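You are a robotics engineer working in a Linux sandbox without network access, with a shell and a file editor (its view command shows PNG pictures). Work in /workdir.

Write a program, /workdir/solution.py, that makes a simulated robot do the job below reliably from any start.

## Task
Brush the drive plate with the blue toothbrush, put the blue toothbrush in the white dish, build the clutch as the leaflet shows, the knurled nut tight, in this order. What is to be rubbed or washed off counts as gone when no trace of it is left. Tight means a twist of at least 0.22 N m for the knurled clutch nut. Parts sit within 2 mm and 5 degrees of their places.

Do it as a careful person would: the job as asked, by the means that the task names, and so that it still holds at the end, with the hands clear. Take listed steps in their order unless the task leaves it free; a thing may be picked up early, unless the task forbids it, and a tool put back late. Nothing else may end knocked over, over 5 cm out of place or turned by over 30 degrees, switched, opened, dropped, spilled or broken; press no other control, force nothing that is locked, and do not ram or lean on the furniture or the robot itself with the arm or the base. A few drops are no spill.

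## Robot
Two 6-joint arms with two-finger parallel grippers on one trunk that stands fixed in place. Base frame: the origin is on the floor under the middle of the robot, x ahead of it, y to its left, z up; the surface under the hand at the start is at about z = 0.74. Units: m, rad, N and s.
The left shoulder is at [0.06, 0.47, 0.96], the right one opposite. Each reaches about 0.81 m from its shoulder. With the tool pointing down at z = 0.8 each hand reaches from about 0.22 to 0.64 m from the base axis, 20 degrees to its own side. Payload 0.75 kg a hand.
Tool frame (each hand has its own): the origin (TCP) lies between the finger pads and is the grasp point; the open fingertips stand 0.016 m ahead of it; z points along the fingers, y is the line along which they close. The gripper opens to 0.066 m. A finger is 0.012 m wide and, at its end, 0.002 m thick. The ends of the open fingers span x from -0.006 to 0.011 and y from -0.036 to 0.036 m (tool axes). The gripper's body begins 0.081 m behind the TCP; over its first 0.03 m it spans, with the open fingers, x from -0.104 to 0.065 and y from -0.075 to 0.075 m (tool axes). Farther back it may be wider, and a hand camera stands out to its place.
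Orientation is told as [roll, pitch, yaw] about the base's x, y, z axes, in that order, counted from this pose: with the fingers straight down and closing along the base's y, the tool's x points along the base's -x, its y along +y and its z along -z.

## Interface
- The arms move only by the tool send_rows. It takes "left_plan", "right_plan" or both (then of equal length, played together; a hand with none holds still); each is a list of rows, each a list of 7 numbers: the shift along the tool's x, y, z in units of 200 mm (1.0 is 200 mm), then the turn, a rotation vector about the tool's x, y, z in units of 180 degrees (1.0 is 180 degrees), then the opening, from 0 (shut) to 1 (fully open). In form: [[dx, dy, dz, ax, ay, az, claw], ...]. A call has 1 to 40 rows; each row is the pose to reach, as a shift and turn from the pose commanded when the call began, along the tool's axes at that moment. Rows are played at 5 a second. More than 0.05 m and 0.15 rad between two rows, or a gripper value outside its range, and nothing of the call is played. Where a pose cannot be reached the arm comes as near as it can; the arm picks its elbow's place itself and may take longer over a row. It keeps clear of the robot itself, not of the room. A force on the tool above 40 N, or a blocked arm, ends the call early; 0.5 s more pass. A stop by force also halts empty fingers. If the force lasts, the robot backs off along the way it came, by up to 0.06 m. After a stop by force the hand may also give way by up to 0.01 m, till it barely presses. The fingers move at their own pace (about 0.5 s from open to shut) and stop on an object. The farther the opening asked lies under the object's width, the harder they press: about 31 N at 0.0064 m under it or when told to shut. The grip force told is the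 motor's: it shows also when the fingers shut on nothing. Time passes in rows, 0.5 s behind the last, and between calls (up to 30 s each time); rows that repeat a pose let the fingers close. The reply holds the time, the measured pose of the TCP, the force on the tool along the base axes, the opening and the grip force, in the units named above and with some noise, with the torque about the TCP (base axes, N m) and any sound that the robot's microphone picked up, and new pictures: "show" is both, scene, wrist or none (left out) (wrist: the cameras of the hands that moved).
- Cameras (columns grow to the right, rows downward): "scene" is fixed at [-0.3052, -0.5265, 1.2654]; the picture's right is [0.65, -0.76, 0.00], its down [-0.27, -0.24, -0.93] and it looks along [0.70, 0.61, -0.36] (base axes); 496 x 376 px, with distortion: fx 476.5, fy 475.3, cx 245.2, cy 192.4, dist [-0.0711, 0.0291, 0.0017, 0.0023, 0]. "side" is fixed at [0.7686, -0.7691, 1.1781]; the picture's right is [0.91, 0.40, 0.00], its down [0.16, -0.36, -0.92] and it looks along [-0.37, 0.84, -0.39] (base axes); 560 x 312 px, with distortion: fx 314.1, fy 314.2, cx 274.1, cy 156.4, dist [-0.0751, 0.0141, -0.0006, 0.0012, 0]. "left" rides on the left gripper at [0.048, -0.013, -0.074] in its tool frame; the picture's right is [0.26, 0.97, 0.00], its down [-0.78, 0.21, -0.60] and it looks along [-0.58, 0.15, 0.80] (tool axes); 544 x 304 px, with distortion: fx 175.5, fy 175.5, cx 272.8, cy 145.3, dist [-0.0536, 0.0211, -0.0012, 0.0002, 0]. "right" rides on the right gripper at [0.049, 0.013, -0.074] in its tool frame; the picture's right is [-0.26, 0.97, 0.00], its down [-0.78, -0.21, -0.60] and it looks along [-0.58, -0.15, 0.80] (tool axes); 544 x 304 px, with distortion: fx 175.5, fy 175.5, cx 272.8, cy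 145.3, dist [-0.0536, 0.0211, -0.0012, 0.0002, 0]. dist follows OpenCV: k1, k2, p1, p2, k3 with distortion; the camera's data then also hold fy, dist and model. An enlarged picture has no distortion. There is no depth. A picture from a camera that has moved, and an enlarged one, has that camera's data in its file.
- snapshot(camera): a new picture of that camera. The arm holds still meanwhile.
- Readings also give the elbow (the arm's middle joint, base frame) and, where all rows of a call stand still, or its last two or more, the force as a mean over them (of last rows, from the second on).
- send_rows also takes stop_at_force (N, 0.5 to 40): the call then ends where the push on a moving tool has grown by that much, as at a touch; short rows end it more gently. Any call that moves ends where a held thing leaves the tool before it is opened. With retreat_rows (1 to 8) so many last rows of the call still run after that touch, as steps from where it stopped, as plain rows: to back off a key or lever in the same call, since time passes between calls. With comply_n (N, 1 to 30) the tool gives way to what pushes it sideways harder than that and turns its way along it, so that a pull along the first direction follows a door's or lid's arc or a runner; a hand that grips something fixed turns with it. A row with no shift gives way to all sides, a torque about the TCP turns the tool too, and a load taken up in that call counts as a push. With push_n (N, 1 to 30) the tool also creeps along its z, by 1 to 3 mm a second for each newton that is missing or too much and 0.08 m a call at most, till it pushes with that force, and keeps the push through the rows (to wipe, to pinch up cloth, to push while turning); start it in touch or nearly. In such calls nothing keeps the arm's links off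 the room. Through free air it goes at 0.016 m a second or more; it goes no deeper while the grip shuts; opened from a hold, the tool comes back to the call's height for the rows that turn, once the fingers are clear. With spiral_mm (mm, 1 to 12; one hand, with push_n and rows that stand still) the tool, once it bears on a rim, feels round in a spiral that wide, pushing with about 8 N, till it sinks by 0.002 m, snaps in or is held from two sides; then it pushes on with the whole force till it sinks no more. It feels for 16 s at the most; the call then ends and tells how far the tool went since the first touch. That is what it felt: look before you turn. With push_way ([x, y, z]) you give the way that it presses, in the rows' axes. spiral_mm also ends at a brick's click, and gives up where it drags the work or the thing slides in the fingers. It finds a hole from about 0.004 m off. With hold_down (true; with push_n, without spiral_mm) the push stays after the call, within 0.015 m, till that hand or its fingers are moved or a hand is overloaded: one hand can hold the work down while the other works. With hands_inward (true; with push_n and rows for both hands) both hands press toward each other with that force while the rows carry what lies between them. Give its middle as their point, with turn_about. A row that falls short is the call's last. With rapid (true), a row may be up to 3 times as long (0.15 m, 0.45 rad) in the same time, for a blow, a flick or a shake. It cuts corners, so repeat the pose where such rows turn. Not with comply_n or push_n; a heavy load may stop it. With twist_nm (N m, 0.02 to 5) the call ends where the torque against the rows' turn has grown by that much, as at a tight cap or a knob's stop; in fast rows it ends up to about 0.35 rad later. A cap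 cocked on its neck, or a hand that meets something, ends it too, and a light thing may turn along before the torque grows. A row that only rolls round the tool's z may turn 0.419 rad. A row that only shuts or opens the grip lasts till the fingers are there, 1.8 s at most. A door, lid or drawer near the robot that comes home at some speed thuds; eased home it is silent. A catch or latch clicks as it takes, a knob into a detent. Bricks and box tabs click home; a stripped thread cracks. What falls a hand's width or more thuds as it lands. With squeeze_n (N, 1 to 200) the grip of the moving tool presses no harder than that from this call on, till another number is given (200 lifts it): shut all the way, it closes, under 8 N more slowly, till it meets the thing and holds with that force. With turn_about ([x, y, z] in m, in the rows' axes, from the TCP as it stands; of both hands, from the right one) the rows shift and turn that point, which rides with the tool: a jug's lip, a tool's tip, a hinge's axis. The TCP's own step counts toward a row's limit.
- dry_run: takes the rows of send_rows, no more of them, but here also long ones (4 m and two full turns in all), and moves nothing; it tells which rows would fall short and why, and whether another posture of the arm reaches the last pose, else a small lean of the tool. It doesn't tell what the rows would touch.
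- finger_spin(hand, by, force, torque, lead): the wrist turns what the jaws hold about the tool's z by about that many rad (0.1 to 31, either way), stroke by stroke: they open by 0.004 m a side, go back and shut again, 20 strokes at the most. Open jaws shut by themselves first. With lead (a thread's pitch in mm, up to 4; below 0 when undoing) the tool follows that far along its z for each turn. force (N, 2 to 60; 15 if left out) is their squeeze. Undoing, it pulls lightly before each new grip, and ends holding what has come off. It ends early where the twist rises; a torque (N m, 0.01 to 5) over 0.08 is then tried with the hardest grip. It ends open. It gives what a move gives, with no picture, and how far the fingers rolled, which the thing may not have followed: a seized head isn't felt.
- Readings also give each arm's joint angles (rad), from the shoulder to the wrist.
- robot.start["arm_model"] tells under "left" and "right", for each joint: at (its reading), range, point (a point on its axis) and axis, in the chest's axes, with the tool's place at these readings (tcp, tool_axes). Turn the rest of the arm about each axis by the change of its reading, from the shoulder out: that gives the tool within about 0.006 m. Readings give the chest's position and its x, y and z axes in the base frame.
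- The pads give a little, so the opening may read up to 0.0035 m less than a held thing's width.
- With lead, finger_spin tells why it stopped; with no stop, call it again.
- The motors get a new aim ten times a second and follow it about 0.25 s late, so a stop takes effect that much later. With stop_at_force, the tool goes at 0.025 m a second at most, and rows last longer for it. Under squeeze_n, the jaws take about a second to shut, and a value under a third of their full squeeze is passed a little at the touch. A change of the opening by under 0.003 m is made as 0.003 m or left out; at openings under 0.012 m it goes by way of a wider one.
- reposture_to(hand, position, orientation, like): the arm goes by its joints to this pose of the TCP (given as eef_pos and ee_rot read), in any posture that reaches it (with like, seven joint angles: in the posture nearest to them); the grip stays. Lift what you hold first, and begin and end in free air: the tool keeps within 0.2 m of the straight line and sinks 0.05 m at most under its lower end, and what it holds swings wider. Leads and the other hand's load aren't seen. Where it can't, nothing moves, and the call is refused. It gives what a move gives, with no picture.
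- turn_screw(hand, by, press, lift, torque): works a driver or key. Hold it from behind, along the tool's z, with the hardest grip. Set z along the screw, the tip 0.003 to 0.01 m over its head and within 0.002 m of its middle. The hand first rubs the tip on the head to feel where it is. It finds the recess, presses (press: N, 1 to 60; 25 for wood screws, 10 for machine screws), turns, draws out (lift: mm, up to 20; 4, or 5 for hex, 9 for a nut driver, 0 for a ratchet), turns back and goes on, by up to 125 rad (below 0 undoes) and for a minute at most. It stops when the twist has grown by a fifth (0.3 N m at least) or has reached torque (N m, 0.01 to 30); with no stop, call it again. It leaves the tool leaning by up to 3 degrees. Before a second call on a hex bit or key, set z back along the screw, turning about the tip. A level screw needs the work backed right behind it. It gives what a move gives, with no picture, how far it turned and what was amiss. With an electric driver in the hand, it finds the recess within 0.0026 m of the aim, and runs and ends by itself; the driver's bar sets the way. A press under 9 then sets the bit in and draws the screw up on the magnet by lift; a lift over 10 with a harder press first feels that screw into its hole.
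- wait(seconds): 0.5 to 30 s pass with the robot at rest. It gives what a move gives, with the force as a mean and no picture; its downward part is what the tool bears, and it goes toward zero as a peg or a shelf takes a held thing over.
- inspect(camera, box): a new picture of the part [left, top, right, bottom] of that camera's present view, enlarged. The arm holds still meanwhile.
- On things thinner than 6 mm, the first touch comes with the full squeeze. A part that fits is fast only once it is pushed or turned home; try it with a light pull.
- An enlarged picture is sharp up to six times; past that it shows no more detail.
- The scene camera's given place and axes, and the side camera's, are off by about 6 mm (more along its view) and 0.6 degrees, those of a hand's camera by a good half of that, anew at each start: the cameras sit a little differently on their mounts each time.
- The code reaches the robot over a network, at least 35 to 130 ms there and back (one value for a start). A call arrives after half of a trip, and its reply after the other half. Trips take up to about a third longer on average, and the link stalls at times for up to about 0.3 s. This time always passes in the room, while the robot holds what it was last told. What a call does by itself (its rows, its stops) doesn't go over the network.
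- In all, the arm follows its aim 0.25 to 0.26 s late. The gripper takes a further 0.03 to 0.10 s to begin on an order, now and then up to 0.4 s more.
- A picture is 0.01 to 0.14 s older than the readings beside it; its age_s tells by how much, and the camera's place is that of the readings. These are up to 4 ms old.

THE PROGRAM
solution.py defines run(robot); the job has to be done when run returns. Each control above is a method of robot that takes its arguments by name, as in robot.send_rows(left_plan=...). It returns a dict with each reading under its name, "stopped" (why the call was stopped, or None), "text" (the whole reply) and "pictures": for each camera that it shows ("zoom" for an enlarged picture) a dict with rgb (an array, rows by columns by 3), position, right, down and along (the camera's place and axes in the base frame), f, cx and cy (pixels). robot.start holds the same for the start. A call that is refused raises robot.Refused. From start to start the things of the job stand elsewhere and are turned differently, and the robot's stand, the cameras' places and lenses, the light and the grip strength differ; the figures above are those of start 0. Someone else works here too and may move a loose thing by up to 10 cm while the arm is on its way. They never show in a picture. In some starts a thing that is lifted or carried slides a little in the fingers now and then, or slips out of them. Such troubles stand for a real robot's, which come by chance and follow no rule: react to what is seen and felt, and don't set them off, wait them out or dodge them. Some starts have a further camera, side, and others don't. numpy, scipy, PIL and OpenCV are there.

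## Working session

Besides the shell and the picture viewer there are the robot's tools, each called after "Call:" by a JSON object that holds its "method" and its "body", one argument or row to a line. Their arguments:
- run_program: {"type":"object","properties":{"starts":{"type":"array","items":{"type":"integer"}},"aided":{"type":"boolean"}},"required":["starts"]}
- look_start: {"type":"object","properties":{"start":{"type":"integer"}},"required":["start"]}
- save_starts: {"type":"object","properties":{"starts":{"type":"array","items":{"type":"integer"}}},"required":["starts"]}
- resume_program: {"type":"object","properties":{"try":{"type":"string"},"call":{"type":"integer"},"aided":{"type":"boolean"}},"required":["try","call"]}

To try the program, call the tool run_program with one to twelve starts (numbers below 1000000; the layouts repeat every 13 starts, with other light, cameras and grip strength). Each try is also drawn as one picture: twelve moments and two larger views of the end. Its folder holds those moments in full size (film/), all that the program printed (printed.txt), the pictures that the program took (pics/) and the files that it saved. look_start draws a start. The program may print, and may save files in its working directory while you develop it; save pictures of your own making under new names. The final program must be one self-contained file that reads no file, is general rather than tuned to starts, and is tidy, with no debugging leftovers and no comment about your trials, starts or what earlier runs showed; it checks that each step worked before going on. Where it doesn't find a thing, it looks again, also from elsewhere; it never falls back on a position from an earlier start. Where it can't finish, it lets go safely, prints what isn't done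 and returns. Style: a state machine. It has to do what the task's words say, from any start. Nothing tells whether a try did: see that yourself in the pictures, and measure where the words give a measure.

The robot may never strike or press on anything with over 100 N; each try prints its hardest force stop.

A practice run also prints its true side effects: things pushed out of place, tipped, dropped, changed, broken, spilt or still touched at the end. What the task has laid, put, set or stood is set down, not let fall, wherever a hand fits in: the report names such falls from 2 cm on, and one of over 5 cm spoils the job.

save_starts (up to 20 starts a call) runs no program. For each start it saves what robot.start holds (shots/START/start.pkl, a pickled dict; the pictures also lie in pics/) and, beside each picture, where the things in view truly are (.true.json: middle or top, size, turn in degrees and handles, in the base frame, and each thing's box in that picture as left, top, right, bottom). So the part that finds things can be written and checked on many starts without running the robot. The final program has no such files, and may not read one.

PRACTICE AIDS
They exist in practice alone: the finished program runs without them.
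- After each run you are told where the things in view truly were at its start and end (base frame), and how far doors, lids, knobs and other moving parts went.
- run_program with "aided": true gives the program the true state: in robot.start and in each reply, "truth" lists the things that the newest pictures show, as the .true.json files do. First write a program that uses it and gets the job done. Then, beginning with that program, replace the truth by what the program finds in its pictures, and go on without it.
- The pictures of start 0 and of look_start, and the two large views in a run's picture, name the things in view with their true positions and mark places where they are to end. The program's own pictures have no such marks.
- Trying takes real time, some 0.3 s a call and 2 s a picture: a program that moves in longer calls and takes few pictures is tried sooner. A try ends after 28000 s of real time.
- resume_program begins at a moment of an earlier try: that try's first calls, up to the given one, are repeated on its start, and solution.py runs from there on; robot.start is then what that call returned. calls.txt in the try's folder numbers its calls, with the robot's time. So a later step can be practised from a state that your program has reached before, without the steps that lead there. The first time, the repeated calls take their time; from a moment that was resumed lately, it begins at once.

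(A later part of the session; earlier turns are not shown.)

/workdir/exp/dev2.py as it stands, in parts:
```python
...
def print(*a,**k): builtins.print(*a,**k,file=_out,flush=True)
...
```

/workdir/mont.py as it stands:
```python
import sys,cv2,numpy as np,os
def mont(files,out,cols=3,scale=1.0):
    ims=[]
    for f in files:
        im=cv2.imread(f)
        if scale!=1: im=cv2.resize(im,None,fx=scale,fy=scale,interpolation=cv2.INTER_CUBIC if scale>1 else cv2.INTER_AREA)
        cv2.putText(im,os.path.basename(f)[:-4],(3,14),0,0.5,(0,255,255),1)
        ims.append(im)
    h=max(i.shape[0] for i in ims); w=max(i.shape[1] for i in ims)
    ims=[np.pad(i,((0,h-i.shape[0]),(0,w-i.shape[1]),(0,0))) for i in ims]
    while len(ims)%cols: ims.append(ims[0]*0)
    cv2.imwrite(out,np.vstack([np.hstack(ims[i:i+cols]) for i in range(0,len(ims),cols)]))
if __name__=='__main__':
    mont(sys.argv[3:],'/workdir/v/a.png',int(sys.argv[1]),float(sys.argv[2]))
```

Call:
{"method": "run_program", "body": {
  "starts": [0,2,7,10],
  "aided": true
}}

```text
start 0: the program ran to its end; ended at 1169 s after 565 calls; force stops 0; side effects: none; picture: runs/021_start0/film.png
truly, at the start (base frame, m): blue toothbrush middle [0.425, -0.091, 0.755], turned -1.0 degrees; drive plate middle [0.376, 0.01, 0.757], turned 92.0 degrees; brush dish top [0.516, -0.233, 0.744], turned -61.0 degrees; friction disc middle [0.624, 0.383, 0.756], turned -93.0 degrees; steel disc middle [0.602, 0.032, 0.755], turned -97.0 degrees; friction disc middle [0.5, 0.594, 0.756], turned -87.0 degrees; clutch spring middle [0.588, 0.644, 0.751], turned 51.0 degrees; clutch spring middle [0.304, 0.544, 0.751], turned 44.0 degrees; clutch spring middle [0.342, 0.492, 0.751], turned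 169.0 degrees; clutch spring middle [0.517, 0.097, 0.751], turned 39.0 degrees; clutch spring middle [0.529, 0.368, 0.751], turned -132.0 degrees; clutch spring middle [0.641, 0.242, 0.751], turned 62.0 degrees; clutch spring middle [0.585, 0.112, 0.751], turned -40.0 degrees; spring cover middle [0.434, 0.395, 0.746], turned 138.0 degrees; knurled clutch nut middle [0.382, 0.213, 0.747], turned 6.0 degrees; brush rest middle [0.404, -0.091, 0.748], turned 0.0 degrees
truly, at the end (base frame, m): blue toothbrush middle [0.425, -0.091, 0.755], turned -1.0 degrees; drive plate middle [0.52, 0.221, 0.809], turned -90.0 degrees; brush dish top [0.516, -0.233, 0.744], turned -61.0 degrees; friction disc middle [0.52, 0.219, 0.788], turned -92.0 degrees; steel disc middle [0.52, 0.22, 0.791], turned -32.0 degrees; friction disc middle [0.52, 0.219, 0.793], turned -135.0 degrees; clutch spring middle [0.489, 0.198, 0.806], turned 120.0 degrees; clutch spring middle [0.484, 0.231, 0.806], turned 31.0 degrees; clutch spring middle [0.518, 0.182, 0.806], turned -149.0 degrees; spring cover middle [0.519, 0.221, 0.823], turned 128.0 degrees; knurled clutch nut middle [0.52, 0.22, 0.837], turned 179.0 degrees; wooden rest middle [0.5, 0.594, 0.747], turned -87.0 degrees; wooden rest middle [0.624, 0.383, 0.747], turned -93.0 degrees; white dish middle [0.516, -0.233, 0.75], turned -61.0 degrees; base gasket middle [0.42, -0.88, 0.755], turned -90.0 degrees

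start 2: the program ran to its end; ended at 1140 s after 557 calls; force stops 0; side effects: none; picture: runs/021_start2/film.png
truly, at the start (base frame, m): blue toothbrush middle [0.462, -0.114, 0.755], turned -8.0 degrees; drive plate middle [0.371, 0.003, 0.757], turned -89.0 degrees; brush dish top [0.495, -0.28, 0.744], turned -87.0 degrees; friction disc middle [0.539, 0.347, 0.756], turned -101.0 degrees; steel disc middle [0.545, -0.008, 0.755], turned -91.0 degrees; friction disc middle [0.556, 0.535, 0.756], turned -97.0 degrees; clutch spring middle [0.316, 0.533, 0.751], turned 36.0 degrees; clutch spring middle [0.382, 0.44, 0.751], turned 0.0 degrees; clutch spring middle [0.549, 0.113, 0.751], turned -105.0 degrees; clutch spring middle [0.286, 0.372, 0.751], turned -103.0 degrees; clutch spring middle [0.434, 0.36, 0.751], turned 1.0 degrees; clutch spring middle [0.38, 0.307, 0.751], turned -161.0 degrees; clutch spring middle [0.359, 0.647, 0.751], turned -68.0 degrees; spring cover middle [0.283, 0.278, 0.746], turned -120.0 degrees; knurled clutch nut middle [0.275, 0.129, 0.747], turned 34.0 degrees; brush rest middle [0.441, -0.111, 0.748], turned -8.0 degrees
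truly, at the end (base frame, m): blue toothbrush middle [0.462, -0.114, 0.755], turned -8.0 degrees; drive plate middle [0.47, 0.17, 0.809], turned -90.0 degrees; brush dish top [0.495, -0.28, 0.744], turned -87.0 degrees; friction disc middle [0.47, 0.17, 0.793], turned -135.0 degrees; steel disc middle [0.47, 0.17, 0.791], turned 150.0 degrees; friction disc middle [0.47, 0.17, 0.788], turned -135.0 degrees; clutch spring middle [0.438, 0.149, 0.806], turned -135.0 degrees; spring cover middle [0.47, 0.169, 0.823], turned -117.0 degrees; knurled clutch nut middle [0.47, 0.17, 0.837], turned -163.0 degrees; wooden rest middle [0.557, 0.535, 0.747], turned -97.0 degrees; wooden rest middle [0.539, 0.347, 0.747], turned -101.0 degrees; white dish middle [0.495, -0.28, 0.75], turned -87.0 degrees

start 7: the program ran to its end; ended at 491 s after 169 calls; force stops 7, the hardest at 49 N; side effects: brush rest was pushed out of place; plate brush is still touched; picture: runs/021_start7/film.png
truly, at the start (base frame, m): blue toothbrush middle [0.438, -0.199, 0.755], turned -2.0 degrees; drive plate middle [0.358, -0.05, 0.757], turned 122.0 degrees; brush dish top [0.439, -0.312, 0.744], turned -78.0 degrees; friction disc middle [0.583, 0.262, 0.756], turned -92.0 degrees; steel disc middle [0.556, -0.103, 0.755], turned -84.0 degrees; friction disc middle [0.551, 0.5, 0.756], turned -71.0 degrees; clutch spring middle [0.662, 0.23, 0.751], turned -114.0 degrees; clutch spring middle [0.533, 0.373, 0.751], turned 74.0 degrees; clutch spring middle [0.373, 0.439, 0.751], turned -143.0 degrees; clutch spring middle [0.435, 0.417, 0.751], turned 108.0 degrees; clutch spring middle [0.684, 0.355, 0.751], turned -84.0 degrees; clutch spring middle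 [0.352, 0.5, 0.751], turned 101.0 degrees; clutch spring middle [0.403, 0.455, 0.751], turned 3.0 degrees; spring cover middle [0.432, 0.319, 0.746], turned -56.0 degrees; knurled clutch nut middle [0.636, 0.151, 0.747], turned -5.0 degrees; brush rest middle [0.416, -0.198, 0.748], turned -2.0 degrees
truly, at the end (base frame, m): blue toothbrush middle [0.276, -0.428, 0.814], turned 10.0 degrees; drive plate middle [0.389, 0.073, 0.757], turned 97.0 degrees; brush dish top [0.439, -0.312, 0.744], turned -78.0 degrees; friction disc middle [0.583, 0.262, 0.756], turned -92.0 degrees; steel disc middle [0.556, -0.103, 0.755], turned -84.0 degrees; friction disc middle [0.551, 0.5, 0.756], turned -71.0 degrees; clutch spring middle [0.662, 0.23, 0.751], turned -114.0 degrees; clutch spring middle [0.373, 0.439, 0.751], turned -143.0 degrees; clutch spring middle [0.684, 0.355, 0.751], turned -84.0 degrees; clutch spring middle [0.352, 0.5, 0.751], turned 101.0 degrees; clutch spring middle [0.403, 0.455, 0.751], turned 3.0 degrees; spring cover middle [0.432, 0.319, 0.746], turned -56.0 degrees; knurled clutch nut middle [0.636, 0.151, 0.747], turned -5.0 degrees; white dish middle [0.439, -0.312, 0.75], turned -78.0 degrees; wooden rest middle [0.551, 0.5, 0.747], turned -71.0 degrees; brush rest middle [0.535, -0.172, 0.748], turned 0.0 degrees

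start 10: the program ran to its end; ended at 462 s after 159 calls; force stops 0; side effects: brush rest was pushed out of place; picture: runs/021_start10/film.png
truly, at the start (base frame, m): blue toothbrush middle [0.355, -0.188, 0.755], turned -2.0 degrees; drive plate middle [0.337, -0.042, 0.757], turned -31.0 degrees; brush dish top [0.404, -0.291, 0.744], turned -87.0 degrees; friction disc middle [0.549, 0.277, 0.756], turned -75.0 degrees; steel disc middle [0.571, -0.051, 0.755], turned -111.0 degrees; friction disc middle [0.456, 0.501, 0.756], turned -68.0 degrees; clutch spring middle [0.573, 0.46, 0.751], turned 26.0 degrees; clutch spring middle [0.359, 0.258, 0.751], turned 105.0 degrees; clutch spring middle [0.284, 0.461, 0.751], turned 134.0 degrees; clutch spring middle [0.406, 0.237, 0.751], turned 169.0 degrees; clutch spring middle [0.268, 0.529, 0.751], turned -136.0 degrees; clutch spring middle [0.622, 0.508, 0.751], turned 22.0 degrees; clutch spring middle [0.435, 0.215, 0.751], turned 108.0 degrees; spring cover middle [0.307, 0.122, 0.746], turned -62.0 degrees; knurled clutch nut middle [0.317, 0.316, 0.747], turned -3.0 degrees; brush rest middle [0.334, -0.187, 0.748], turned -2.0 degrees
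truly, at the end (base frame, m): blue toothbrush middle [0.08, -0.154, 0.053], turned 33.0 degrees; drive plate middle [0.343, 0.053, 0.757], turned -72.0 degrees; brush dish top [0.404, -0.291, 0.744], turned -87.0 degrees; friction disc middle [0.549, 0.277, 0.756], turned -75.0 degrees; steel disc middle [0.571, -0.051, 0.755], turned -111.0 degrees; friction disc middle [0.456, 0.501, 0.756], turned -68.0 degrees; clutch spring middle [0.573, 0.46, 0.751], turned 26.0 degrees; clutch spring middle [0.359, 0.258, 0.751], turned 105.0 degrees; clutch spring middle [0.284, 0.461, 0.751], turned 134.0 degrees; clutch spring middle [0.406, 0.237, 0.751], turned 169.0 degrees; clutch spring middle [0.268, 0.529, 0.751], turned -136.0 degrees; clutch spring middle [0.622, 0.508, 0.751], turned 22.0 degrees; clutch spring middle [0.435, 0.215, 0.751], turned 108.0 degrees; spring cover middle [0.297, 0.151, 0.746], turned -55.0 degrees; knurled clutch nut middle [0.317, 0.316, 0.747], turned -3.0 degrees; white dish middle [0.404, -0.291, 0.75], turned -87.0 degrees
```

```bash
cd /workdir && cut -c1-170 runs/021_start0/out.txt | awk 'NR<=135'
```

```text
  9 sight jig 0.42 0.95 345 [ 5.76  8.45 -2.47  2.3  -1.28 -0.63] 
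  10 sight jig 0.42 0.85 298 [0.2  2.13 0.68 0.25 0.31 0.2 ] 
  11 sight jig 0.47 0.81 280 [-1.48 -1.04  0.02  0.22  0.25 -0.15] 
  12 sight jig 0.38 0.85 277 [ 1.    0.08 -0.59 -0.2   0.1  -0.1 ] 
  13 sight jig 0.46 0.89 302 [ 0.16 -0.45 -0.53 -0.08 -0.28  0.11] 
calibrated True
gauge [-2.97 -7.19  0.  ] 95.6
  20 sight drive plate 0.37 0.82 284 [-0.2  -5.76 -2.08 -1.57  1.44  1.7 ] 
  21 sight drive plate 0.37 0.73 234 [ 1.4  -0.64  0.4  -0.7   0.06 -0.15] 
  22 sight drive plate 0.40 0.78 266 [-1.93  1.63 -0.43  0.33  0.14 -0.06] 
  23 sight drive plate 0.38 0.69 213 [-0.22 -1.1   0.75 -0.35 -0.3   0.06] 
  24 sight drive plate 0.41 0.76 242 [-0.27  0.31 -0.39  0.13  0.1  -0.07] 
calibrated True
gauge [-4.48  6.52  0.  ] 166.2
  25 sight drive plate 0.40 0.83 264 [ 2.7   2.13 -1.07  0.3  -0.05 -0.94] 
aligned 1.0848165778111514 -0.9756256412000708 jig [522.   221.14 739.64   0.     0.     0.68] plate [379.42  11.36 739.74   0.     0.    92.13] [[0.376, 0.01, 0.757]]
== friction disc 207.6
  26 sight friction disc 0.47 0.99 260 [-0.65 -1.95  0.19  0.39 -0.5   0.06] 
 plan t18 h  10 s0.515 | t18 h  33 s0.497 0.6 w24 False
  27 sight friction disc 0.51 0.93 187 [ 0.33  0.2   0.28 -0.24  0.04  0.22] 
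  take [-0.79  0.37 -0.62] [-0.3  0.3  0.8] w36.0
  closed [-1.02  0.21 -0.9 ] [-1.   0.   0.8] w23.4
  28 hold friction disc 0.45 0.93 153 [ 0.76 -0.54  0.16 -0.09 -0.    0.29] w23.4
  29 hold friction disc 0.57 0.92 149 [ 0.24 -0.44  0.25 -0.1   0.11  0.02] w23.4
  30 hold friction disc 0.55 0.92 149 [-0.06 -0.18  0.19  0.02 -0.06  0.08] w23.4
  31 sight jig 0.34 0.81 83 [-0.03  0.04  1.47 -0.08 -0.45 -0.06] 
  disc [-0.08  0.35  0.49] yaw 0.1 dip 5.0 [-0.8 -0.2  2.2]
  32 sight friction disc 0.45 0.95 191 [ 0.27 -0.47 -0.14 -0.37  0.41 -1.62] 
  TRUTH friction disc [([0, 0, 48], -92.0, 0)]
== steel disc 259.9
  33 sight steel disc 0.59 0.91 285 [-1.3   1.27 -0.39 -0.09  0.02  0.25] 
 plan t40 h  29 s0.568 | t40 h  89 s0.501 3.1 w23 False
  34 sight steel disc 0.47 0.93 194 [-0.41  0.8   0.54  0.13  0.08  0.08] 
  take [-0.65  0.12 -0.31] [-5.4  4.4  2.1] w34.9
  closed [ 0.26 -0.2  -0.1 ] [-2.5  3.1 -0.2] w22.0
  35 hold steel disc 0.38 0.90 145 [-0.06  0.68  0.39  0.28  0.05 -0.08] w22.0
  36 hold steel disc 0.40 0.93 151 [ 0.01  0.32 -0.08  0.07 -0.13 -0.01] w22.0
  37 hold steel disc 0.42 0.86 142 [-0.15  0.6   0.23  0.1  -0.07  0.15] w22.0
  38 sight jig 0.34 0.82 62 [ 0.56  0.67  1.    0.01 -0.31 -0.11] 
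  disc [-0.28 -0.35 -0.01] yaw -0.0 dip 5.0 [ 0.1 -0.1  2.1]
  39 sight steel disc 0.56 0.98 169 [ 0.05 -0.89 -1.26 -0.13  0.18 -1.47] 
  TRUTH steel disc [([0, 0, 51], -32.0, 0)]
== friction disc 309.2
  40 sight friction disc 0.47 0.98 258 [ 0.52 -3.14 -0.85  0.23 -0.68 -0.15] 
 plan t 0 h  -8 s0.452 | t 0 h -12 s0.520 0.3 w24 False
  41 sight friction disc 0.50 1.00 200 [ 0.25 -0.27  0.36  0.18 -0.01  0.08] 
  take [-2.28 -0.59 -0.23] [-0.7 -0.3  3.2] w36.0
  take [0.61 0.91 0.85] [1.  0.8 1.3] w36.0
  take [-0.13 -0.98  0.35] [0.  0.3 1.7] w36.0
  closed [-0.22  0.32  0.24] [ 0.3 -0.1  1.1] w23.4
  42 hold friction disc 0.53 0.98 165 [ 0.1  -0.26 -0.23 -0.15  0.17  0.36] w23.4
  43 hold friction disc 0.52 0.95 157 [ 0.07 -0.24  0.22 -0.11 -0.06  0.15] w23.4
  44 hold friction disc 0.52 0.92 154 [ 0.37 -0.08 -0.08  0.27 -0.04 -0.03] w23.4
  45 sight jig 0.36 0.80 76 [ 0.02 -0.45 -1.6  -0.44  0.93 -0.22] 
  disc [ 1.87 -0.69  0.34] yaw -0.2 dip 2.9 [ 0.8 -0.2  2.8]
  disc [ 0.09  0.23 -0.1 ] yaw 0.4 dip 2.9 [-0.3 -0.2  5.5]
  46 sight friction disc 0.50 0.95 226 [ 0.31  0.17 -0.19 -0.23 -0.15  0.56] 
  TRUTH friction disc [([0, -1, 48], -92.0, 0), ([0, -1, 53], -135.0, 0)]
== drive plate 364.6
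  47 sight drive plate 0.42 0.84 279 [-0.84  0.28 -0.48  0.25  0.11 -0.09] 
 plan t 0 h -77 s0.560 | t 0 h  74 s0.530 0.5 w28 False
  48 sight drive plate 0.46 0.82 245 [ 0.49  0.56  0.09 -0.15  0.25  0.04] 
  take [-0.86  2.11 -0.82] [-3.3  5.6  1.7] w46.1
  take [1.09 0.61 0.81] [-2.2  3.8  1.9] w46.1
  take [ 0.1  -1.07  1.41] [-0.4 -0.9  1.7] w46.1
  take [ 1.47 -0.94  1.32] [-0.5 -1.   1.2] w46.1
  take [ 0.58 -1.25  1.62] [ 0.6 -1.7  1.5] w46.1
  closed [ 0.65 -1.08  1.49] [ 3.8 -6.6  5.1] w28.4
  49 hold drive plate 0.43 0.69 142 [ 0.48  0.34 -0.52 -0.62  0.45 -0.04] w28.4
  50 hold drive plate 0.41 0.50 102 [-0.15  0.18  0.04  0.1  -0.22  0.02] w28.4
  51 hold drive plate 0.40 0.46 95 [-0.44  0.45 -0.27  0.12  0.01  0.09] w28.4
  52 sight jig -1.00 0.00 0 [ 0.   -0.3   0.05 -0.   -0.01 -0.05] 
  peck [-0.59  0.28 -5.15] [0. 0. 0.] [0. 0. 0.] [ 1.1 -0.5 -1.7] w28.4
  peck [-0.1   0.89 -5.15] [0. 0. 0.] [0. 0. 0.] [ 0.5  0.5 -1. ] w28.4
  settle [ 0.55  0.27 -0.86] [-0.2  0.2 -1.2] w28.4
  53 sight drive plate 0.30 0.72 233 [-0.31  0.04 -3.86 -0.4   0.43 -0.11] 
  TRUTH drive plate [([0, 0, 69], -90.0, 0)]
  54 sight drive plate 0.30 0.71 232 [-0.31 -0.08 -3.6  -0.29  0.16 -0.13] 
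== spring 441.4
  55 sight spring 0.48 0.92 82 [ 0.56  0.99 -0.19 -0.03  0.03  0.07] 
 plan t25 h  39 s0.573 | t25 h -49 s0.505 1.2 w10 False
  56 sight spring 0.43 0.95 88 [ 0.3   0.61  0.   -0.    0.05  0.04] 
  take [ 1.11  1.27 -2.27] [-3.3  1.9  1.2] w25.9
  take [-1.07 -0.25  0.3 ] [-3.3  3.   2. ] w25.9
  closed [ 2.21 -2.03  2.58] [ 3.1 -2.5 -0.1] w10.4
  57 hold spring 0.42 0.90 50 [ 2.32  1.98  2.22 -0.82 -0.08 -0.45] w10.4
  58 hold spring 0.46 0.95 52 [ 0.18 -0.57  0.37  0.58 -0.45  0.21] w10.4
  59 hold spring 0.52 0.97 54 [ 0.43 -0.58  0.4   0.15 -0.07 -0.  ] w10.4
  60 sight drive plate 0.40 0.61 90 [ 0.83 -0.3  -0.12 -0.05  0.03  0.15] 
  peck [ 0.3   0.18 -2.92] [0. 0. 0.] [0. 0. 0.] [0.5 0.7 4. ] w10.4
  settle [0.8  0.14 1.29] [0.5 0.  4.7] w10.4
  61 sight spring 0.48 0.98 59 [-0.17  0.14  3.81 -1.34 -0.2  -0.  ] 
  TRUTH spring [([38, 5, 66], -120.0, 0)]
== spring 506.0
  62 sight spring 0.47 0.97 85 [ 1.12  0.12 -0.3   0.03  0.03  0.08] 
 plan t25 h -37 s0.559 | t25 h -16 s0.481 2.7 w10 False
  63 sight spring 0.51 0.97 90 [-0.37  0.16  0.35  0.01 -0.05 -0.05] 
  take [-0.16  2.29  0.47] [-1.9  0.3  1.8] w25.9
  take [-3.23  0.96 -4.75] [-6.5  2.1  1.3] w25.9
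  take [-0.16  0.25 -0.54] [-4.5  0.6  2.2] w25.9
  closed [ 0.73 -0.69 -0.65] [ 6.6 -3.   1.7] w10.4
  64 hold spring 0.52 0.93 51 [-0.55 -0.14 -0.28 -0.21  0.19 -0.51] w10.4
  65 hold spring 0.48 0.90 50 [-0.23  0.66 -0.39  0.09  0.16 -0.03] w10.4
  66 hold spring 0.49 0.89 32 [-0.15  0.37  0.4  -0.06 -0.16  0.04] w10.4
  67 sight drive plate 0.45 0.65 82 [-0.33  0.25 -0.04 -0.04  0.03 -0.15] 
  peck [ 0.07  0.51 -3.08] [0. 0. 0.] [0. 0. 0.] [-1.8  0.7  5.2] w10.4
  settle [0.75 0.26 1.14] [-1.5  0.4  6.6] w10.4
  68 sight spring 0.46 0.95 62 [ 0.38 -0.26  3.58  0.92 -0.14 -0.  ] 
  TRUTH spring [([29, -26, 66], 76.0, 0)]
== spring 566.6
  69 sight spring 0.49 0.95 79 [ 0.81 -0.5  -0.52  0.01 -0.01  0.04] 
 plan t10 h  18 s0.560 | t10 h  -1 s0.458 0.1 w10 False
  70 sight spring 0.47 0.93 80 [-0.1  -0.    0.06  0.04  0.   -0.01] 
  take [1.73 1.12 1.52] [0.7 0.1 2.5] w25.9
  take [-1.99 -2.41  0.55] [0.5 0.1 1.7] w25.9
  take [-2.29  1.04 -2.27] [-1.2  0.6  2.2] w25.9
  take [-0.58  3.2  -3.91] [-5.1  4.8  1.8] w25.9
  take [ 0.81 -2.63  3.95] [ 1.6 -0.4  1.9] w25.9
  closed [ 1.44 -1.89  3.72] [ 2.7 -1.9  0.1] w10.4
  71 hold spring 0.42 0.93 50 [-0.09 -0.68  0.04 -0.76  1.52 -0.35] w10.4
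  72 hold spring 0.33 0.80 43 [-0.59  0.1   0.3  -0.02 -0.    0.14] w10.4
  73 hold spring 0.41 0.91 49 [-0.36  0.03  0.21 -0.2  -0.14  0.02] w10.4
  74 sight drive plate 0.39 0.48 56 [-0.39  0.23 -0.06 -0.04  0.03  0.06] 
  peck [-0.68  0.44  0.48] [0. 0. 0.] [0. 0. 0.] [-3.   2.1  9.9] w10.4
  peck [ 0.79 -2.25  0.59] [ 0.2 -0.2  0. ] [ 0.34 -0.22  0.  ] [-2.6  0.4 10.4] w10.4
  peck [-0.31 -0.16  0.2 ] [ 0.2 -0.2  0. ] [0.04 0.81 0.  ] [-1.4  1.1  7. ] w10.4
  peck [ 0.98 -0.19 -2.5 ] [0.6 0.  0. ] [0.3  0.79 0.  ] [ 0.5 -0.8  5. ] w10.4
  settle [ 1.67 -0.71  1.69] [-1.9  1.8 12.7] w10.4
  75 sight spring 0.48 0.98 63 [ 0.13  0.26  3.46  0.26  0.32 -0.  ] 
  TRUTH spring [([-36, 11, 66], 31.0, 0)]
== spring 637.3
  76 sight spring 0.41 0.96 78 [-1.47  2.65 -0.12  0.03  0.02  0.09] 
 plan t10 h -12 s0.523 | t10 h  -4 s0.466 0.2 w10 False
  77 sight spring 0.44 0.94 80 [-0.05 -0.03  0.02  0.02  0.02 -0.01] 
  take [-0.64  1.56  1.3 ] [0.8 0.8 2.2] w25.9
```

```bash
cd /workdir && cut -c1-200 runs/021_start7/out.txt | awk 'NR>10' | head -70
```

```text
  23 sight drive plate 0.33 0.68 217 [ 0.25 -1.64  0.69 -0.54  0.53 -0.31] 
  24 sight drive plate 0.39 0.74 236 [-0.61  0.64 -0.59  0.26  0.03 -0.  ] 
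calibrated True
gauge [ 16.   -10.19   0.  ] 164.4
  25 sight drive plate 0.30 0.85 284 [-4.98 -2.16 -0.31 -0.11 -0.13  2.72] 
aligned -1.4176904493815836 2.62762052308622 jig [516.33 123.54 739.56   0.     0.    -0.09] plate [354.12 -45.87 739.82   0.     0.   121.62] [[0.358, -0.05, 0.757]]
  26 sight dish 0.59 1.00 126 [ 5.39 -0.68 -0.13 -0.01 -0.13  1.43] 
  27 sight toothbrush 0.56 0.96 136 [ 2.17  0.87  0.56 -0.   -0.07  0.72] 
  28 sight brush rest 0.38 0.69 36 [ 3.67  0.09  1.57 -0.03 -0.16  0.57] 
brush grip t 0 h -33 s0.519
  29 sight toothbrush 0.58 0.99 76 [-0.23 -0.29  1.11 -0.03 -0.16  0.  ] 
  take [-0.19 -0.2   0.3 ] [1.2 1.1 1.8] w32.0
  closed [-1.05 -0.24 -0.54] [-1.3 -1.1 -1.1] w11.6
  30 hold toothbrush 0.57 0.98 49 [-1.11  0.48  0.01 -0.15  0.32  0.04] w11.6
[{'name': 'blue toothbrush', 'centre': [0.436, -0.198, 0.786], 'size': [0.19, 0.016, 0.015], 'yaw': -2.0, 'tilt': 177, 'foot_top_z': [0.774, 0.798]}]
 watch before [0.358, -0.05, 0.757] 122.0 261.2
  31 sight drive plate 0.41 0.82 273 [ 0.73 -0.17 -0.33 -0.04 -0.08 -0.38] 
 watch before [0.358, -0.05, 0.757] 122.0 292.5
  32 sight drive plate 0.41 0.80 268 [ 0.7  -0.15 -0.11 -0.02 -0.06 -0.38] 
pass 0 [12, 12, 17, 17, 20, 20, 24, 24] 276.6
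   TEXT stops so far: 1, the hardest at 46 N | stopped in row 3 (right hand): the force on the tool passed its limit at 46 N (the readings are from after the stop); the commanded pose is now the measu
  probe 2 [ 2.15  1.4  11.58] [-2.8 -2.1  2.8]
   TEXT stops so far: 2, the hardest at 47 N | stopped in row 4 (right hand): the force on the tool passed its limit at 47 N (the readings are from after the stop); the commanded pose is now the measu
  probe 0 [ 2.42  1.71 11.57] [-0.6 -2.7  3.6]
   TEXT stops so far: 3, the hardest at 47 N | stopped in row 5 (right hand): the force on the tool passed its limit at 42 N (the readings are from after the stop); the commanded pose is now the measu
  probe -2 [ 2.37  1.74 11.34] [-2.9 -2.9  4.8]
   TEXT stops so far: 4, the hardest at 47 N | stopped in row 5 (right hand): the force on the tool passed its limit at 41 N (the readings are from after the stop); the commanded pose is now the measu
  probe -4 [ 2.49  2.   11.27] [-1.  -2.5  4.5]
   TEXT stops so far: 5, the hardest at 47 N | stopped in row 5 (right hand): the force on the tool passed its limit at 43 N (the readings are from after the stop); the commanded pose is now the measu
  probe -6 [ 2.72  2.19 11.29] [-1.4 -2.3  4.4]
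  33 hold toothbrush 0.36 0.56 29 [-0.18  4.14 -0.68  0.15 -0.68 -3.64] w11.6
   TEXT stops so far: 5, the hardest at 47 N
   TEXT stops so far: 6, the hardest at 49 N | stopped in row 4 (right hand): the force on the tool passed its limit at 49 N (the readings are from after the stop); the commanded pose is now the measu
   TEXT stops so far: 7, the hardest at 49 N | stopped in row 3 (right hand): the force on the tool passed its limit at 49 N (the readings are from after the stop); the commanded pose is now the measu
   TEXT stops so far: 7, the hardest at 49 N
  arc [ 3.04  2.99 11.34] [-10.76 -75.64  10.86] [-2.  -2.2  2.5] [-22.53  22.08  -6.21] [-5.   6.1 10.9] w12.4
   TEXT stops so far: 7, the hardest at 49 N
   TEXT stops so far: 7, the hardest at 49 N
   TEXT stops so far: 7, the hardest at 49 N
   TEXT stops so far: 7, the hardest at 49 N
   TEXT stops so far: 7, the hardest at 49 N
  arc [-3.12  0.05 -7.11] [ 1.56 -5.31 -6.8 ] [-5.2 -7.2  4.8] [-0.09 -2.8  -7.13] [2.7 3.3 0.1] w12.0
   TEXT stops so far: 7, the hardest at 49 N
   TEXT stops so far: 7, the hardest at 49 N
   TEXT stops so far: 7, the hardest at 49 N
   TEXT stops so far: 7, the hardest at 49 N
   TEXT stops so far: 7, the hardest at 49 N
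  arc [-3.71 -1.21 -4.14] [-44.85  16.    -6.75] [-15.9  -8.6   6.3] [-1.58  0.05 -6.67] [ 3.3  3.1 -1.9] w12.0
   TEXT stops so far: 7, the hardest at 49 N
   TEXT stops so far: 7, the hardest at 49 N
   TEXT stops so far: 7, the hardest at 49 N
   TEXT stops so far: 7, the hardest at 49 N
   TEXT stops so far: 7, the hardest at 49 N
  arc [-2.05 -0.12 -2.7 ] [ 0.6  -4.19 -4.12] [-4.9 -7.3  0.4] [-1.28 -1.42 -2.92] [-0.7 -2.  -0.6] w11.8
   TEXT stops so far: 7, the hardest at 49 N
   TEXT stops so far: 7, the hardest at 49 N
   TEXT stops so far: 7, the hardest at 49 N
   TEXT stops so far: 7, the hardest at 49 N
   TEXT stops so far: 7, the hardest at 49 N
  arc [-0.75 -0.84 -1.51] [-27.34   8.25  -5.36] [-13.1  -9.1   2.9] [-1.   -0.38 -4.7 ] [-0.6 -1.  -1.4] w11.8
   TEXT stops so far: 7, the hardest at 49 N
   TEXT stops so far: 7, the hardest at 49 N
   TEXT stops so far: 7, the hardest at 49 N
   TEXT stops so far: 7, the hardest at 49 N
   TEXT stops so far: 7, the hardest at 49 N
  arc [-0.45  0.15 -2.81] [ 0.73 -3.76 -3.05] [-4.6 -7.5  0.5] [-0.24 -0.26 -3.51] [-2.2 -2.  -1.3] w11.6
   TEXT stops so far: 7, the hardest at 49 N
   TEXT stops so far: 7, the hardest at 49 N
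   TEXT stops so far: 7, the hardest at 49 N
   TEXT stops so far: 7, the hardest at 49 N
```

```bash
cd /workdir && ls runs/021_start7/ runs/021_start7/film | head -60; python3 mont.py 2 1 runs/021_start7/d030* runs/021_start7/d033* runs/021_start7/d032* runs/021_start7/d034*; cut -c1-200 runs/021_start10/out.txt | awk 'NR>22' | head -30
```

```text
runs/021_start7/:
calls.txt
d000_survey.png
d001_survey.png
d002_survey.png
d003_survey.png
d004_survey.png
d005_survey.png
d006_survey.png
d007_survey.png
d008_survey.png
d009_sight_jig.png
d010_sight_jig.png
d011_sight_jig.png
d012_sight_jig.png
d013_sight_jig.png
d014_survey.png
d015_survey.png
d016_survey.png
d017_survey.png
d018_survey.png
d019_survey.png
d020_sight_driveplate.png
d021_sight_driveplate.png
d022_sight_driveplate.png
d023_sight_driveplate.png
d024_sight_driveplate.png
d025_sight_driveplate.png
d026_sight_dish.png
d027_sight_toothbrush.png
d028_sight_brushrest.png
d029_sight_toothbrush.png
d030_hold_toothbrush.png
d031_sight_driveplate.png
d032_sight_driveplate.png
d033_hold_toothbrush.png
d034_hold_toothbrush.png
d035_sight_driveplate.png
film
film.png
log.pkl
out.txt
pics
printed.txt
solution.py

runs/021_start7/film:
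00_0s.png
01_32s.png
02_54s.png
03_84s.png
04_106s.png
05_141s.png
06_173s.png
07_224s.png
08_275s.png
09_343s.png
10_409s.png
11_491s.png
  closed [-0.7   0.24 -0.15] [2.8 1.4 0.5] w11.3
  30 hold toothbrush 0.57 1.00 52 [-1.92  0.03  0.94 -0.19  0.17  0.51] w11.3
[{'name': 'blue toothbrush', 'centre': [0.354, -0.187, 0.788], 'size': [0.19, 0.016, 0.015], 'yaw': -2.0, 'tilt': 177, 'foot_top_z': [0.776, 0.8]}]
 watch before [0.337, -0.042, 0.757] -31.0 261.8
  31 sight drive plate 0.45 0.85 290 [ 0.25 -0.09  0.09 -0.02  0.08  0.36] 
 watch before [0.337, -0.042, 0.757] -31.0 293.4
  32 sight drive plate 0.45 0.84 283 [ 0.12  0.17  0.12 -0.03  0.08  0.35] 
pass 0 [12, 12, 17, 17, 20, 20, 24, 24] 277.4
  probe 2 [-0.74 -0.62  2.91] [-2.7 -3.4  4.7]
  probe 0 [-0.21  0.04  2.6 ] [-1.3 -3.1  5.2]
  probe -2 [-0.1   0.24  0.6 ] [-2.3 -3.5  6.1]
  probe -4 [0.11 0.57 0.6 ] [-3.3 -4.4 11. ]
  probe -6 [0.42 0.79 0.39] [-1.6 -3.7 12.5]
  33 hold toothbrush 0.49 0.83 43 [-0.12  1.22 -0.73  0.13 -0.66 -0.95] w11.3
  arc [0.3  1.41 0.69] [-6.49  6.93  0.94] [-4.8 -4.6  3.6] [-3.04  6.88  0.35] [ 0.4  3.5 -1. ] w11.3
  arc [1.41 1.72 0.37] [ 7.88 -4.26  1.52] [-3.4 -8.3  4.7] [ 0.52  0.88 -2.14] [ 2.8  3.5 -2.6] w11.3
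  arc [ 0.4  -0.78  0.65] [-72.65  27.52  -2.62] [-23.2 -10.6   7.3] [-0.42  1.32 -1.36] [ 1.3  2.6 -0.8] w10.9
  arc [0.47 0.61 0.5 ] [ 5.1  -5.34 -2.73] [-4.  -8.4  2.1] [ 0.87  0.4  -2.09] [ 0.8  0.8 -2. ] w10.9
  arc [-1.85 -2.17 -0.68] [-30.49   9.78  -1.75] [-12.6  -9.9   5.7] [ 0.04 -0.89 -2.08] [-0.8 -0.6 -0.3] w8.6
  arc [-0.02  0.72 -0.03] [-1.39  0.46 -1.66] [-0.7 -1.5  1.5] [-1.17 -0.33 -2.04] [-0.3 -0.1 -1. ] w8.2
   TEXT heard: thud | stopped in row 26 (right hand): the held thing left the tool; the commanded pose is now the measured one
  arc [-0.72  0.49 -1.03] [-7.94  2.22 -1.33] [ 0.7  1.8 -0.8] [-1.22 -0.23 -0.23] [-2.5 -2.9 -0.1] w0.0
  arc [-1.88 -0.27 -0.3 ] [ 0.38 -1.88 -2.49] [-3.8 -6.   2.7] [-1.48 -1.45 -2.69] [-0.8 -0.9  0.1] w0.0
  34 hold toothbrush 0.02 0.00 0 [ 0.42  1.   -0.06  0.09 -0.   -0.85] w0.0
[([0.08, -0.154, 0.053], 33.0, 3)] [ 254.13 -154.33  780.17   -0.65    1.17   55.8 ]
Traceback (most recent call last):
  File "solution.py", line 1773, in run
    if j.lay in(7,10): j.brushing()
                       ~~~~~~~~~~^^
  File "solution.py", line 1723, in brushing
```

View /workdir/v/a.png

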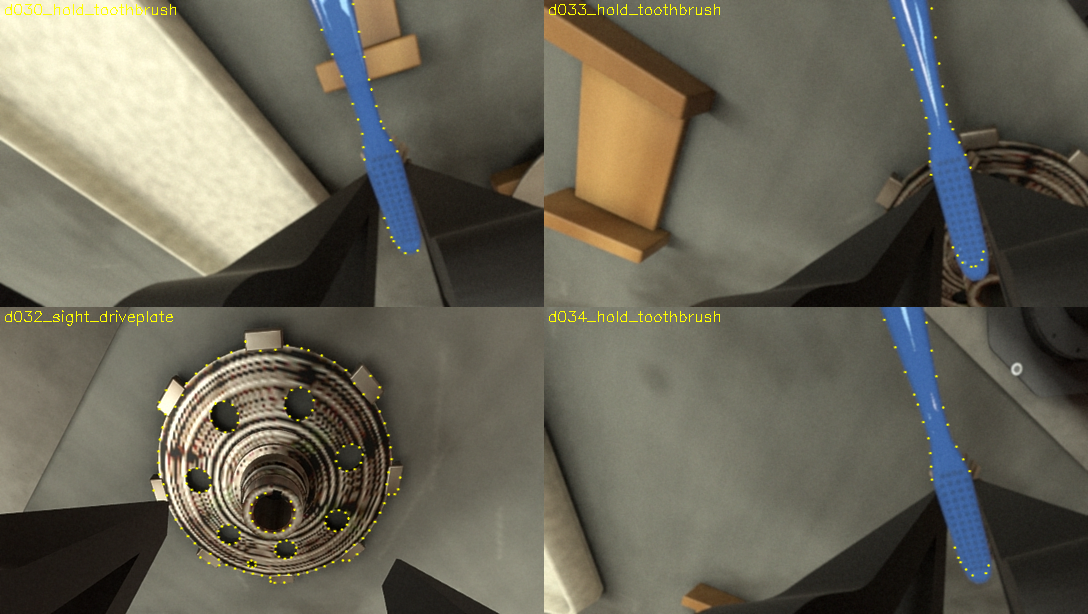

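```bash
cd /workdir && ls runs/021_start10/film; awk 'NR>=112 && NR<=135' runs/021_start10/calls.txt | cut -c1-220; python3 mont.py 2 1 runs/021_start10/film/09* runs/021_start10/film/10*  runs/021_start7/film/09* runs/021_start7/film/10*
```

```text
00_0s.png
01_31s.png
02_62s.png
03_84s.png
04_105s.png
05_142s.png
06_176s.png
07_229s.png
08_276s.png
09_324s.png
10_408s.png
11_462s.png
112 328.4 s send_rows
113 329.4 s send_rows
114 329.6 s inspect
115 331.3 s send_rows
116 332.9 s send_rows
117 337.1 s send_rows
118 341.4 s send_rows
119 342.6 s send_rows
120 343.9 s send_rows
121 345.6 s send_rows
122 349.8 s send_rows
123 354.1 s send_rows
124 355.3 s send_rows
125 356.6 s send_rows
126 358.2 s send_rows
127 363.5 s send_rows
128 368.7 s send_rows
129 370.0 s send_rows
130 371.2 s send_rows
131 372.9 s send_rows
132 377.9 s send_rows
133 383.0 s send_rows
134 384.3 s send_rows
135 385.5 s send_rows
```

View /workdir/v/a.png

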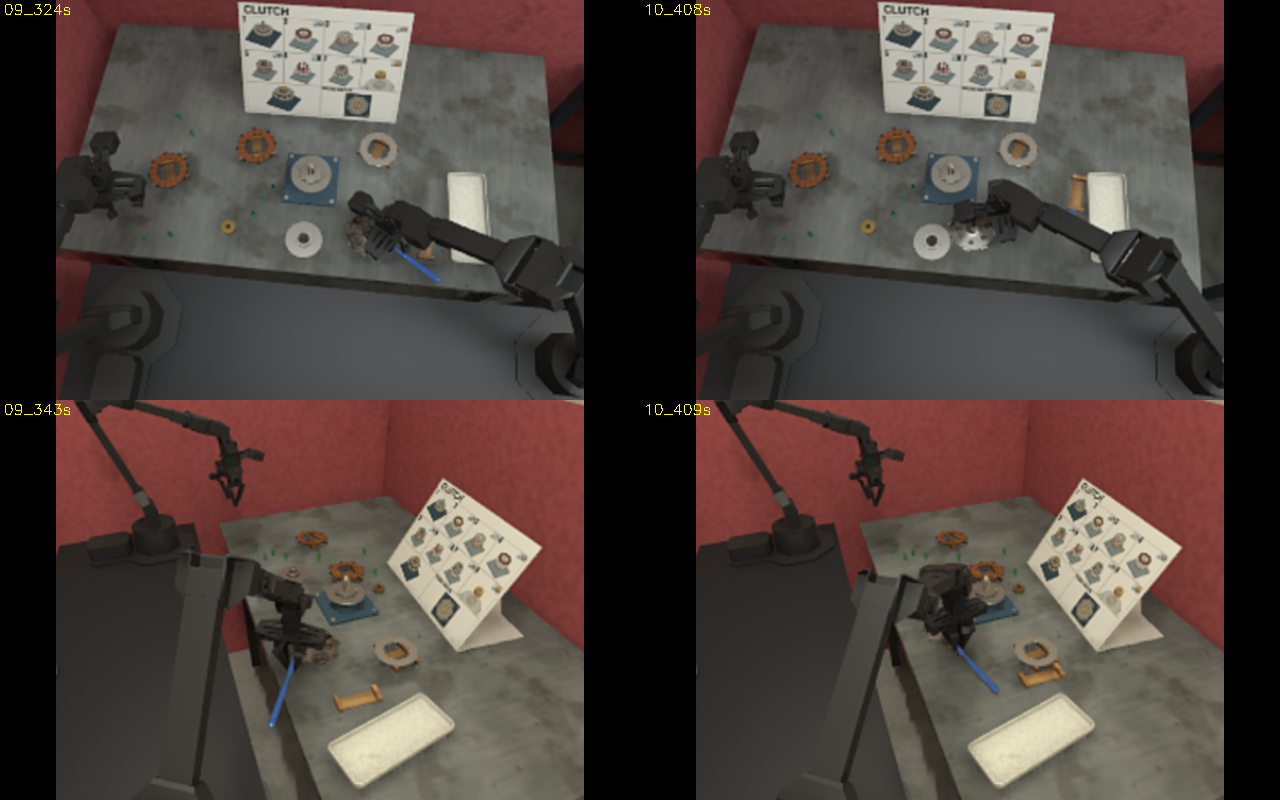

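```bash
cd /workdir && python3 - <<'E'
import cv2,numpy as np
a=cv2.imread('runs/021_start10/film.png'); print(a.shape)
f=lambda p,b: cv2.resize(cv2.imread(p)[b[1]:b[3],b[0]:b[2]],None,fx=4,fy=4,interpolation=cv2.INTER_CUBIC)
print(cv2.imread('runs/021_start10/film/11_462s.png').shape)
r=[f('runs/021_start10/film/'+n,(220,170,350,270)) for n in('00_0s.png','10_408s.png','11_462s.png')]
top=np.hstack(r); b=cv2.imread('runs/021_start7/d035_sight_driveplate.png'); c=cv2.imread('runs/021_start7/d032_sight_driveplate.png')
bot=cv2.resize(np.hstack([c,b]),(top.shape[1],int(304*top.shape[1]/1088)))
cv2.imwrite('v/a.png',np.vstack([top,bot]))
E
```

```text
(1000, 1280, 3)
(400, 640, 3)
```

View /workdir/v/a.png

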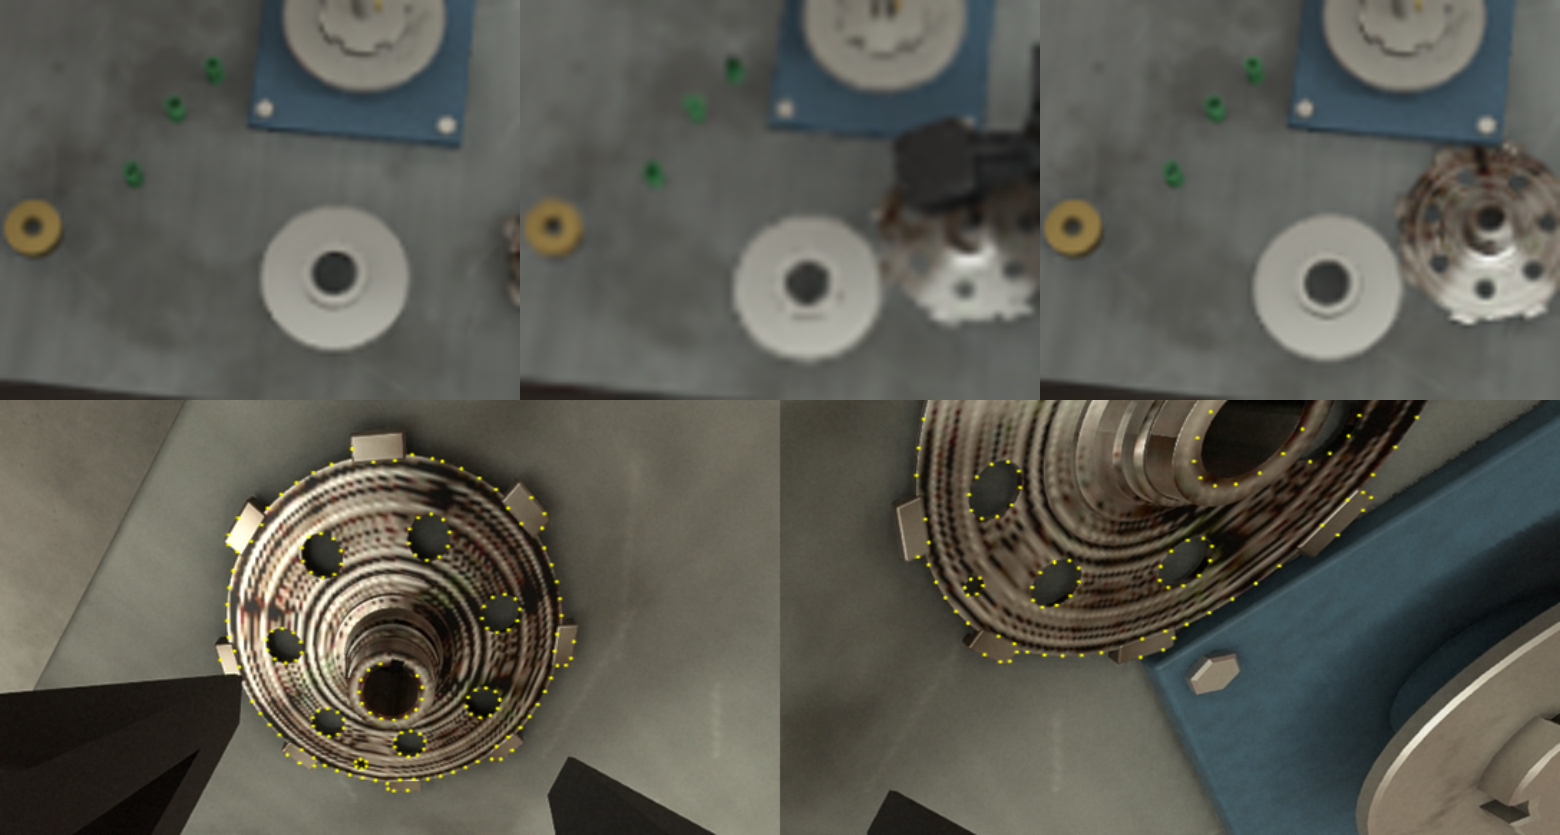

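```bash
cd /workdir && cat data.py o4.py | cut -c1-260; ls runs | tr '\n' ' '
```

```text
from bundle import *
import pickle,inspect
np.set_printoptions(precision=2,suppress=True,linewidth=170)
RUNS=['011_start2','012_start0','012_start10','012_start20']
def view_of(e):
    t=e['told']; v=View(dict(rgb=e['rgb'],f=e['f'],cx=e['c'][0],cy=e['c'][1],position=t[:3,3],right=t[:3,0],down=t[:3,1],along=t[:3,2])); v.q=e['q']; return v
def load(runs=RUNS):
    out=[]
    for r in runs:
        log,moves,model=pickle.load(open(f'runs/{r}/log.pkl','rb')); mount={}
        for e in log:
            e['run']=r; e['model']=model[e['hand']]
            if e['tag']=='fingers': mount[e['hand']]=inv(e['T'])
            e['M']=mount[e['hand']]; out.append(e)
    return out
def views(E):
    vs=[view_of(e) for e in E]
    for v,e in zip(vs,E): mask_fingers(v,e['width'],e['M'])
    return vs
def orthophoto(v,T,z,half,res):
    g=np.arange(-half,half,res); X,Y=np.meshgrid(g,-g); px=v.pixels(move(T,np.stack([X,Y,X*0+z],-1)*MM))
    im=v.sample(px,v.rgb.astype(np.float32)); im[~v.open_at(px)]=np.nan; return im
from data import *
import warnings,sys; warnings.simplefilter('ignore')
def nb(a,s):
    m=np.isfinite(a).astype(np.float32); return np.where(m>0,cv2.GaussianBlur(np.nan_to_num(a),(0,0),s)/cv2.GaussianBlur(m,(0,0),s),np.nan)
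sets=[]
for r,sl in(('020_start7',slice(0,5)),('020_start7',slice(5,10)),('020_start10',slice(0,5)),('020_start10',slice(5,10)),('020_start0',slice(0,2)),('020_start2',slice(0,2))):
    E=[e for e in pickle.load(open(f'runs/{r}/log.pkl','rb'))['log'] if e['tag']=='drive plate'][sl]; vs=views(E)
    if not E: continue
    sets.append((r,[orthophoto(v,e['Ts'][0],6.15,66,.45) for v,e in zip(vs,E)]))
g=np.arange(-66,66,.45); X,Y=np.meshgrid(g,-g); R=np.hypot(X,Y); ring=(R>26)&(R<56)
rows=[[],[],[]]
for r,o in sets:
    m=np.nanmedian(o,0); rows[0].append(np.nan_to_num(m*110/np.nanmean(m[ring])))
    c=np.nanmedian([np.log(nb(a,3)[...,0]+3)-np.log(nb(a,3)[...,2]+3) for a in o],0); c-=np.nanmedian(c[ring]); rows[1].append(np.nan_to_num(128+600*c)[...,None]*np.ones(3))
    l=np.nanmedian([np.log(nb(a,3)[...,1]+3)-np.nanmedian(np.log(nb(a,3)[...,1]+3)[ring]) for a in o],0); rows[2].append(np.nan_to_num(128+200*l)[...,None]*np.ones(3))
cv2.imwrite('v/a.png',np.vstack([np.hstack(r) for r in rows])[:,:,::-1].clip(0,255).astype(np.uint8))
002_start10 003_start10 004_start0 004_start1 004_start11 004_start12 004_start2 004_start3 004_start4 004_start5 004_start6 004_start7 004_start8 004_start9 005_start8 006_start2 007_start2 008_start10 008_start2 009_start2 010_start2 011_start2 012_start0 012_start10 012_start20 013_start2 014_start2 015_start2 016_start17 016_start2 017_start17 018_start17 019_start17 019_start2 019_start31 020_start0 020_start10 020_start2 020_start7 021_start0 021_start10 021_start2 021_start7 
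```

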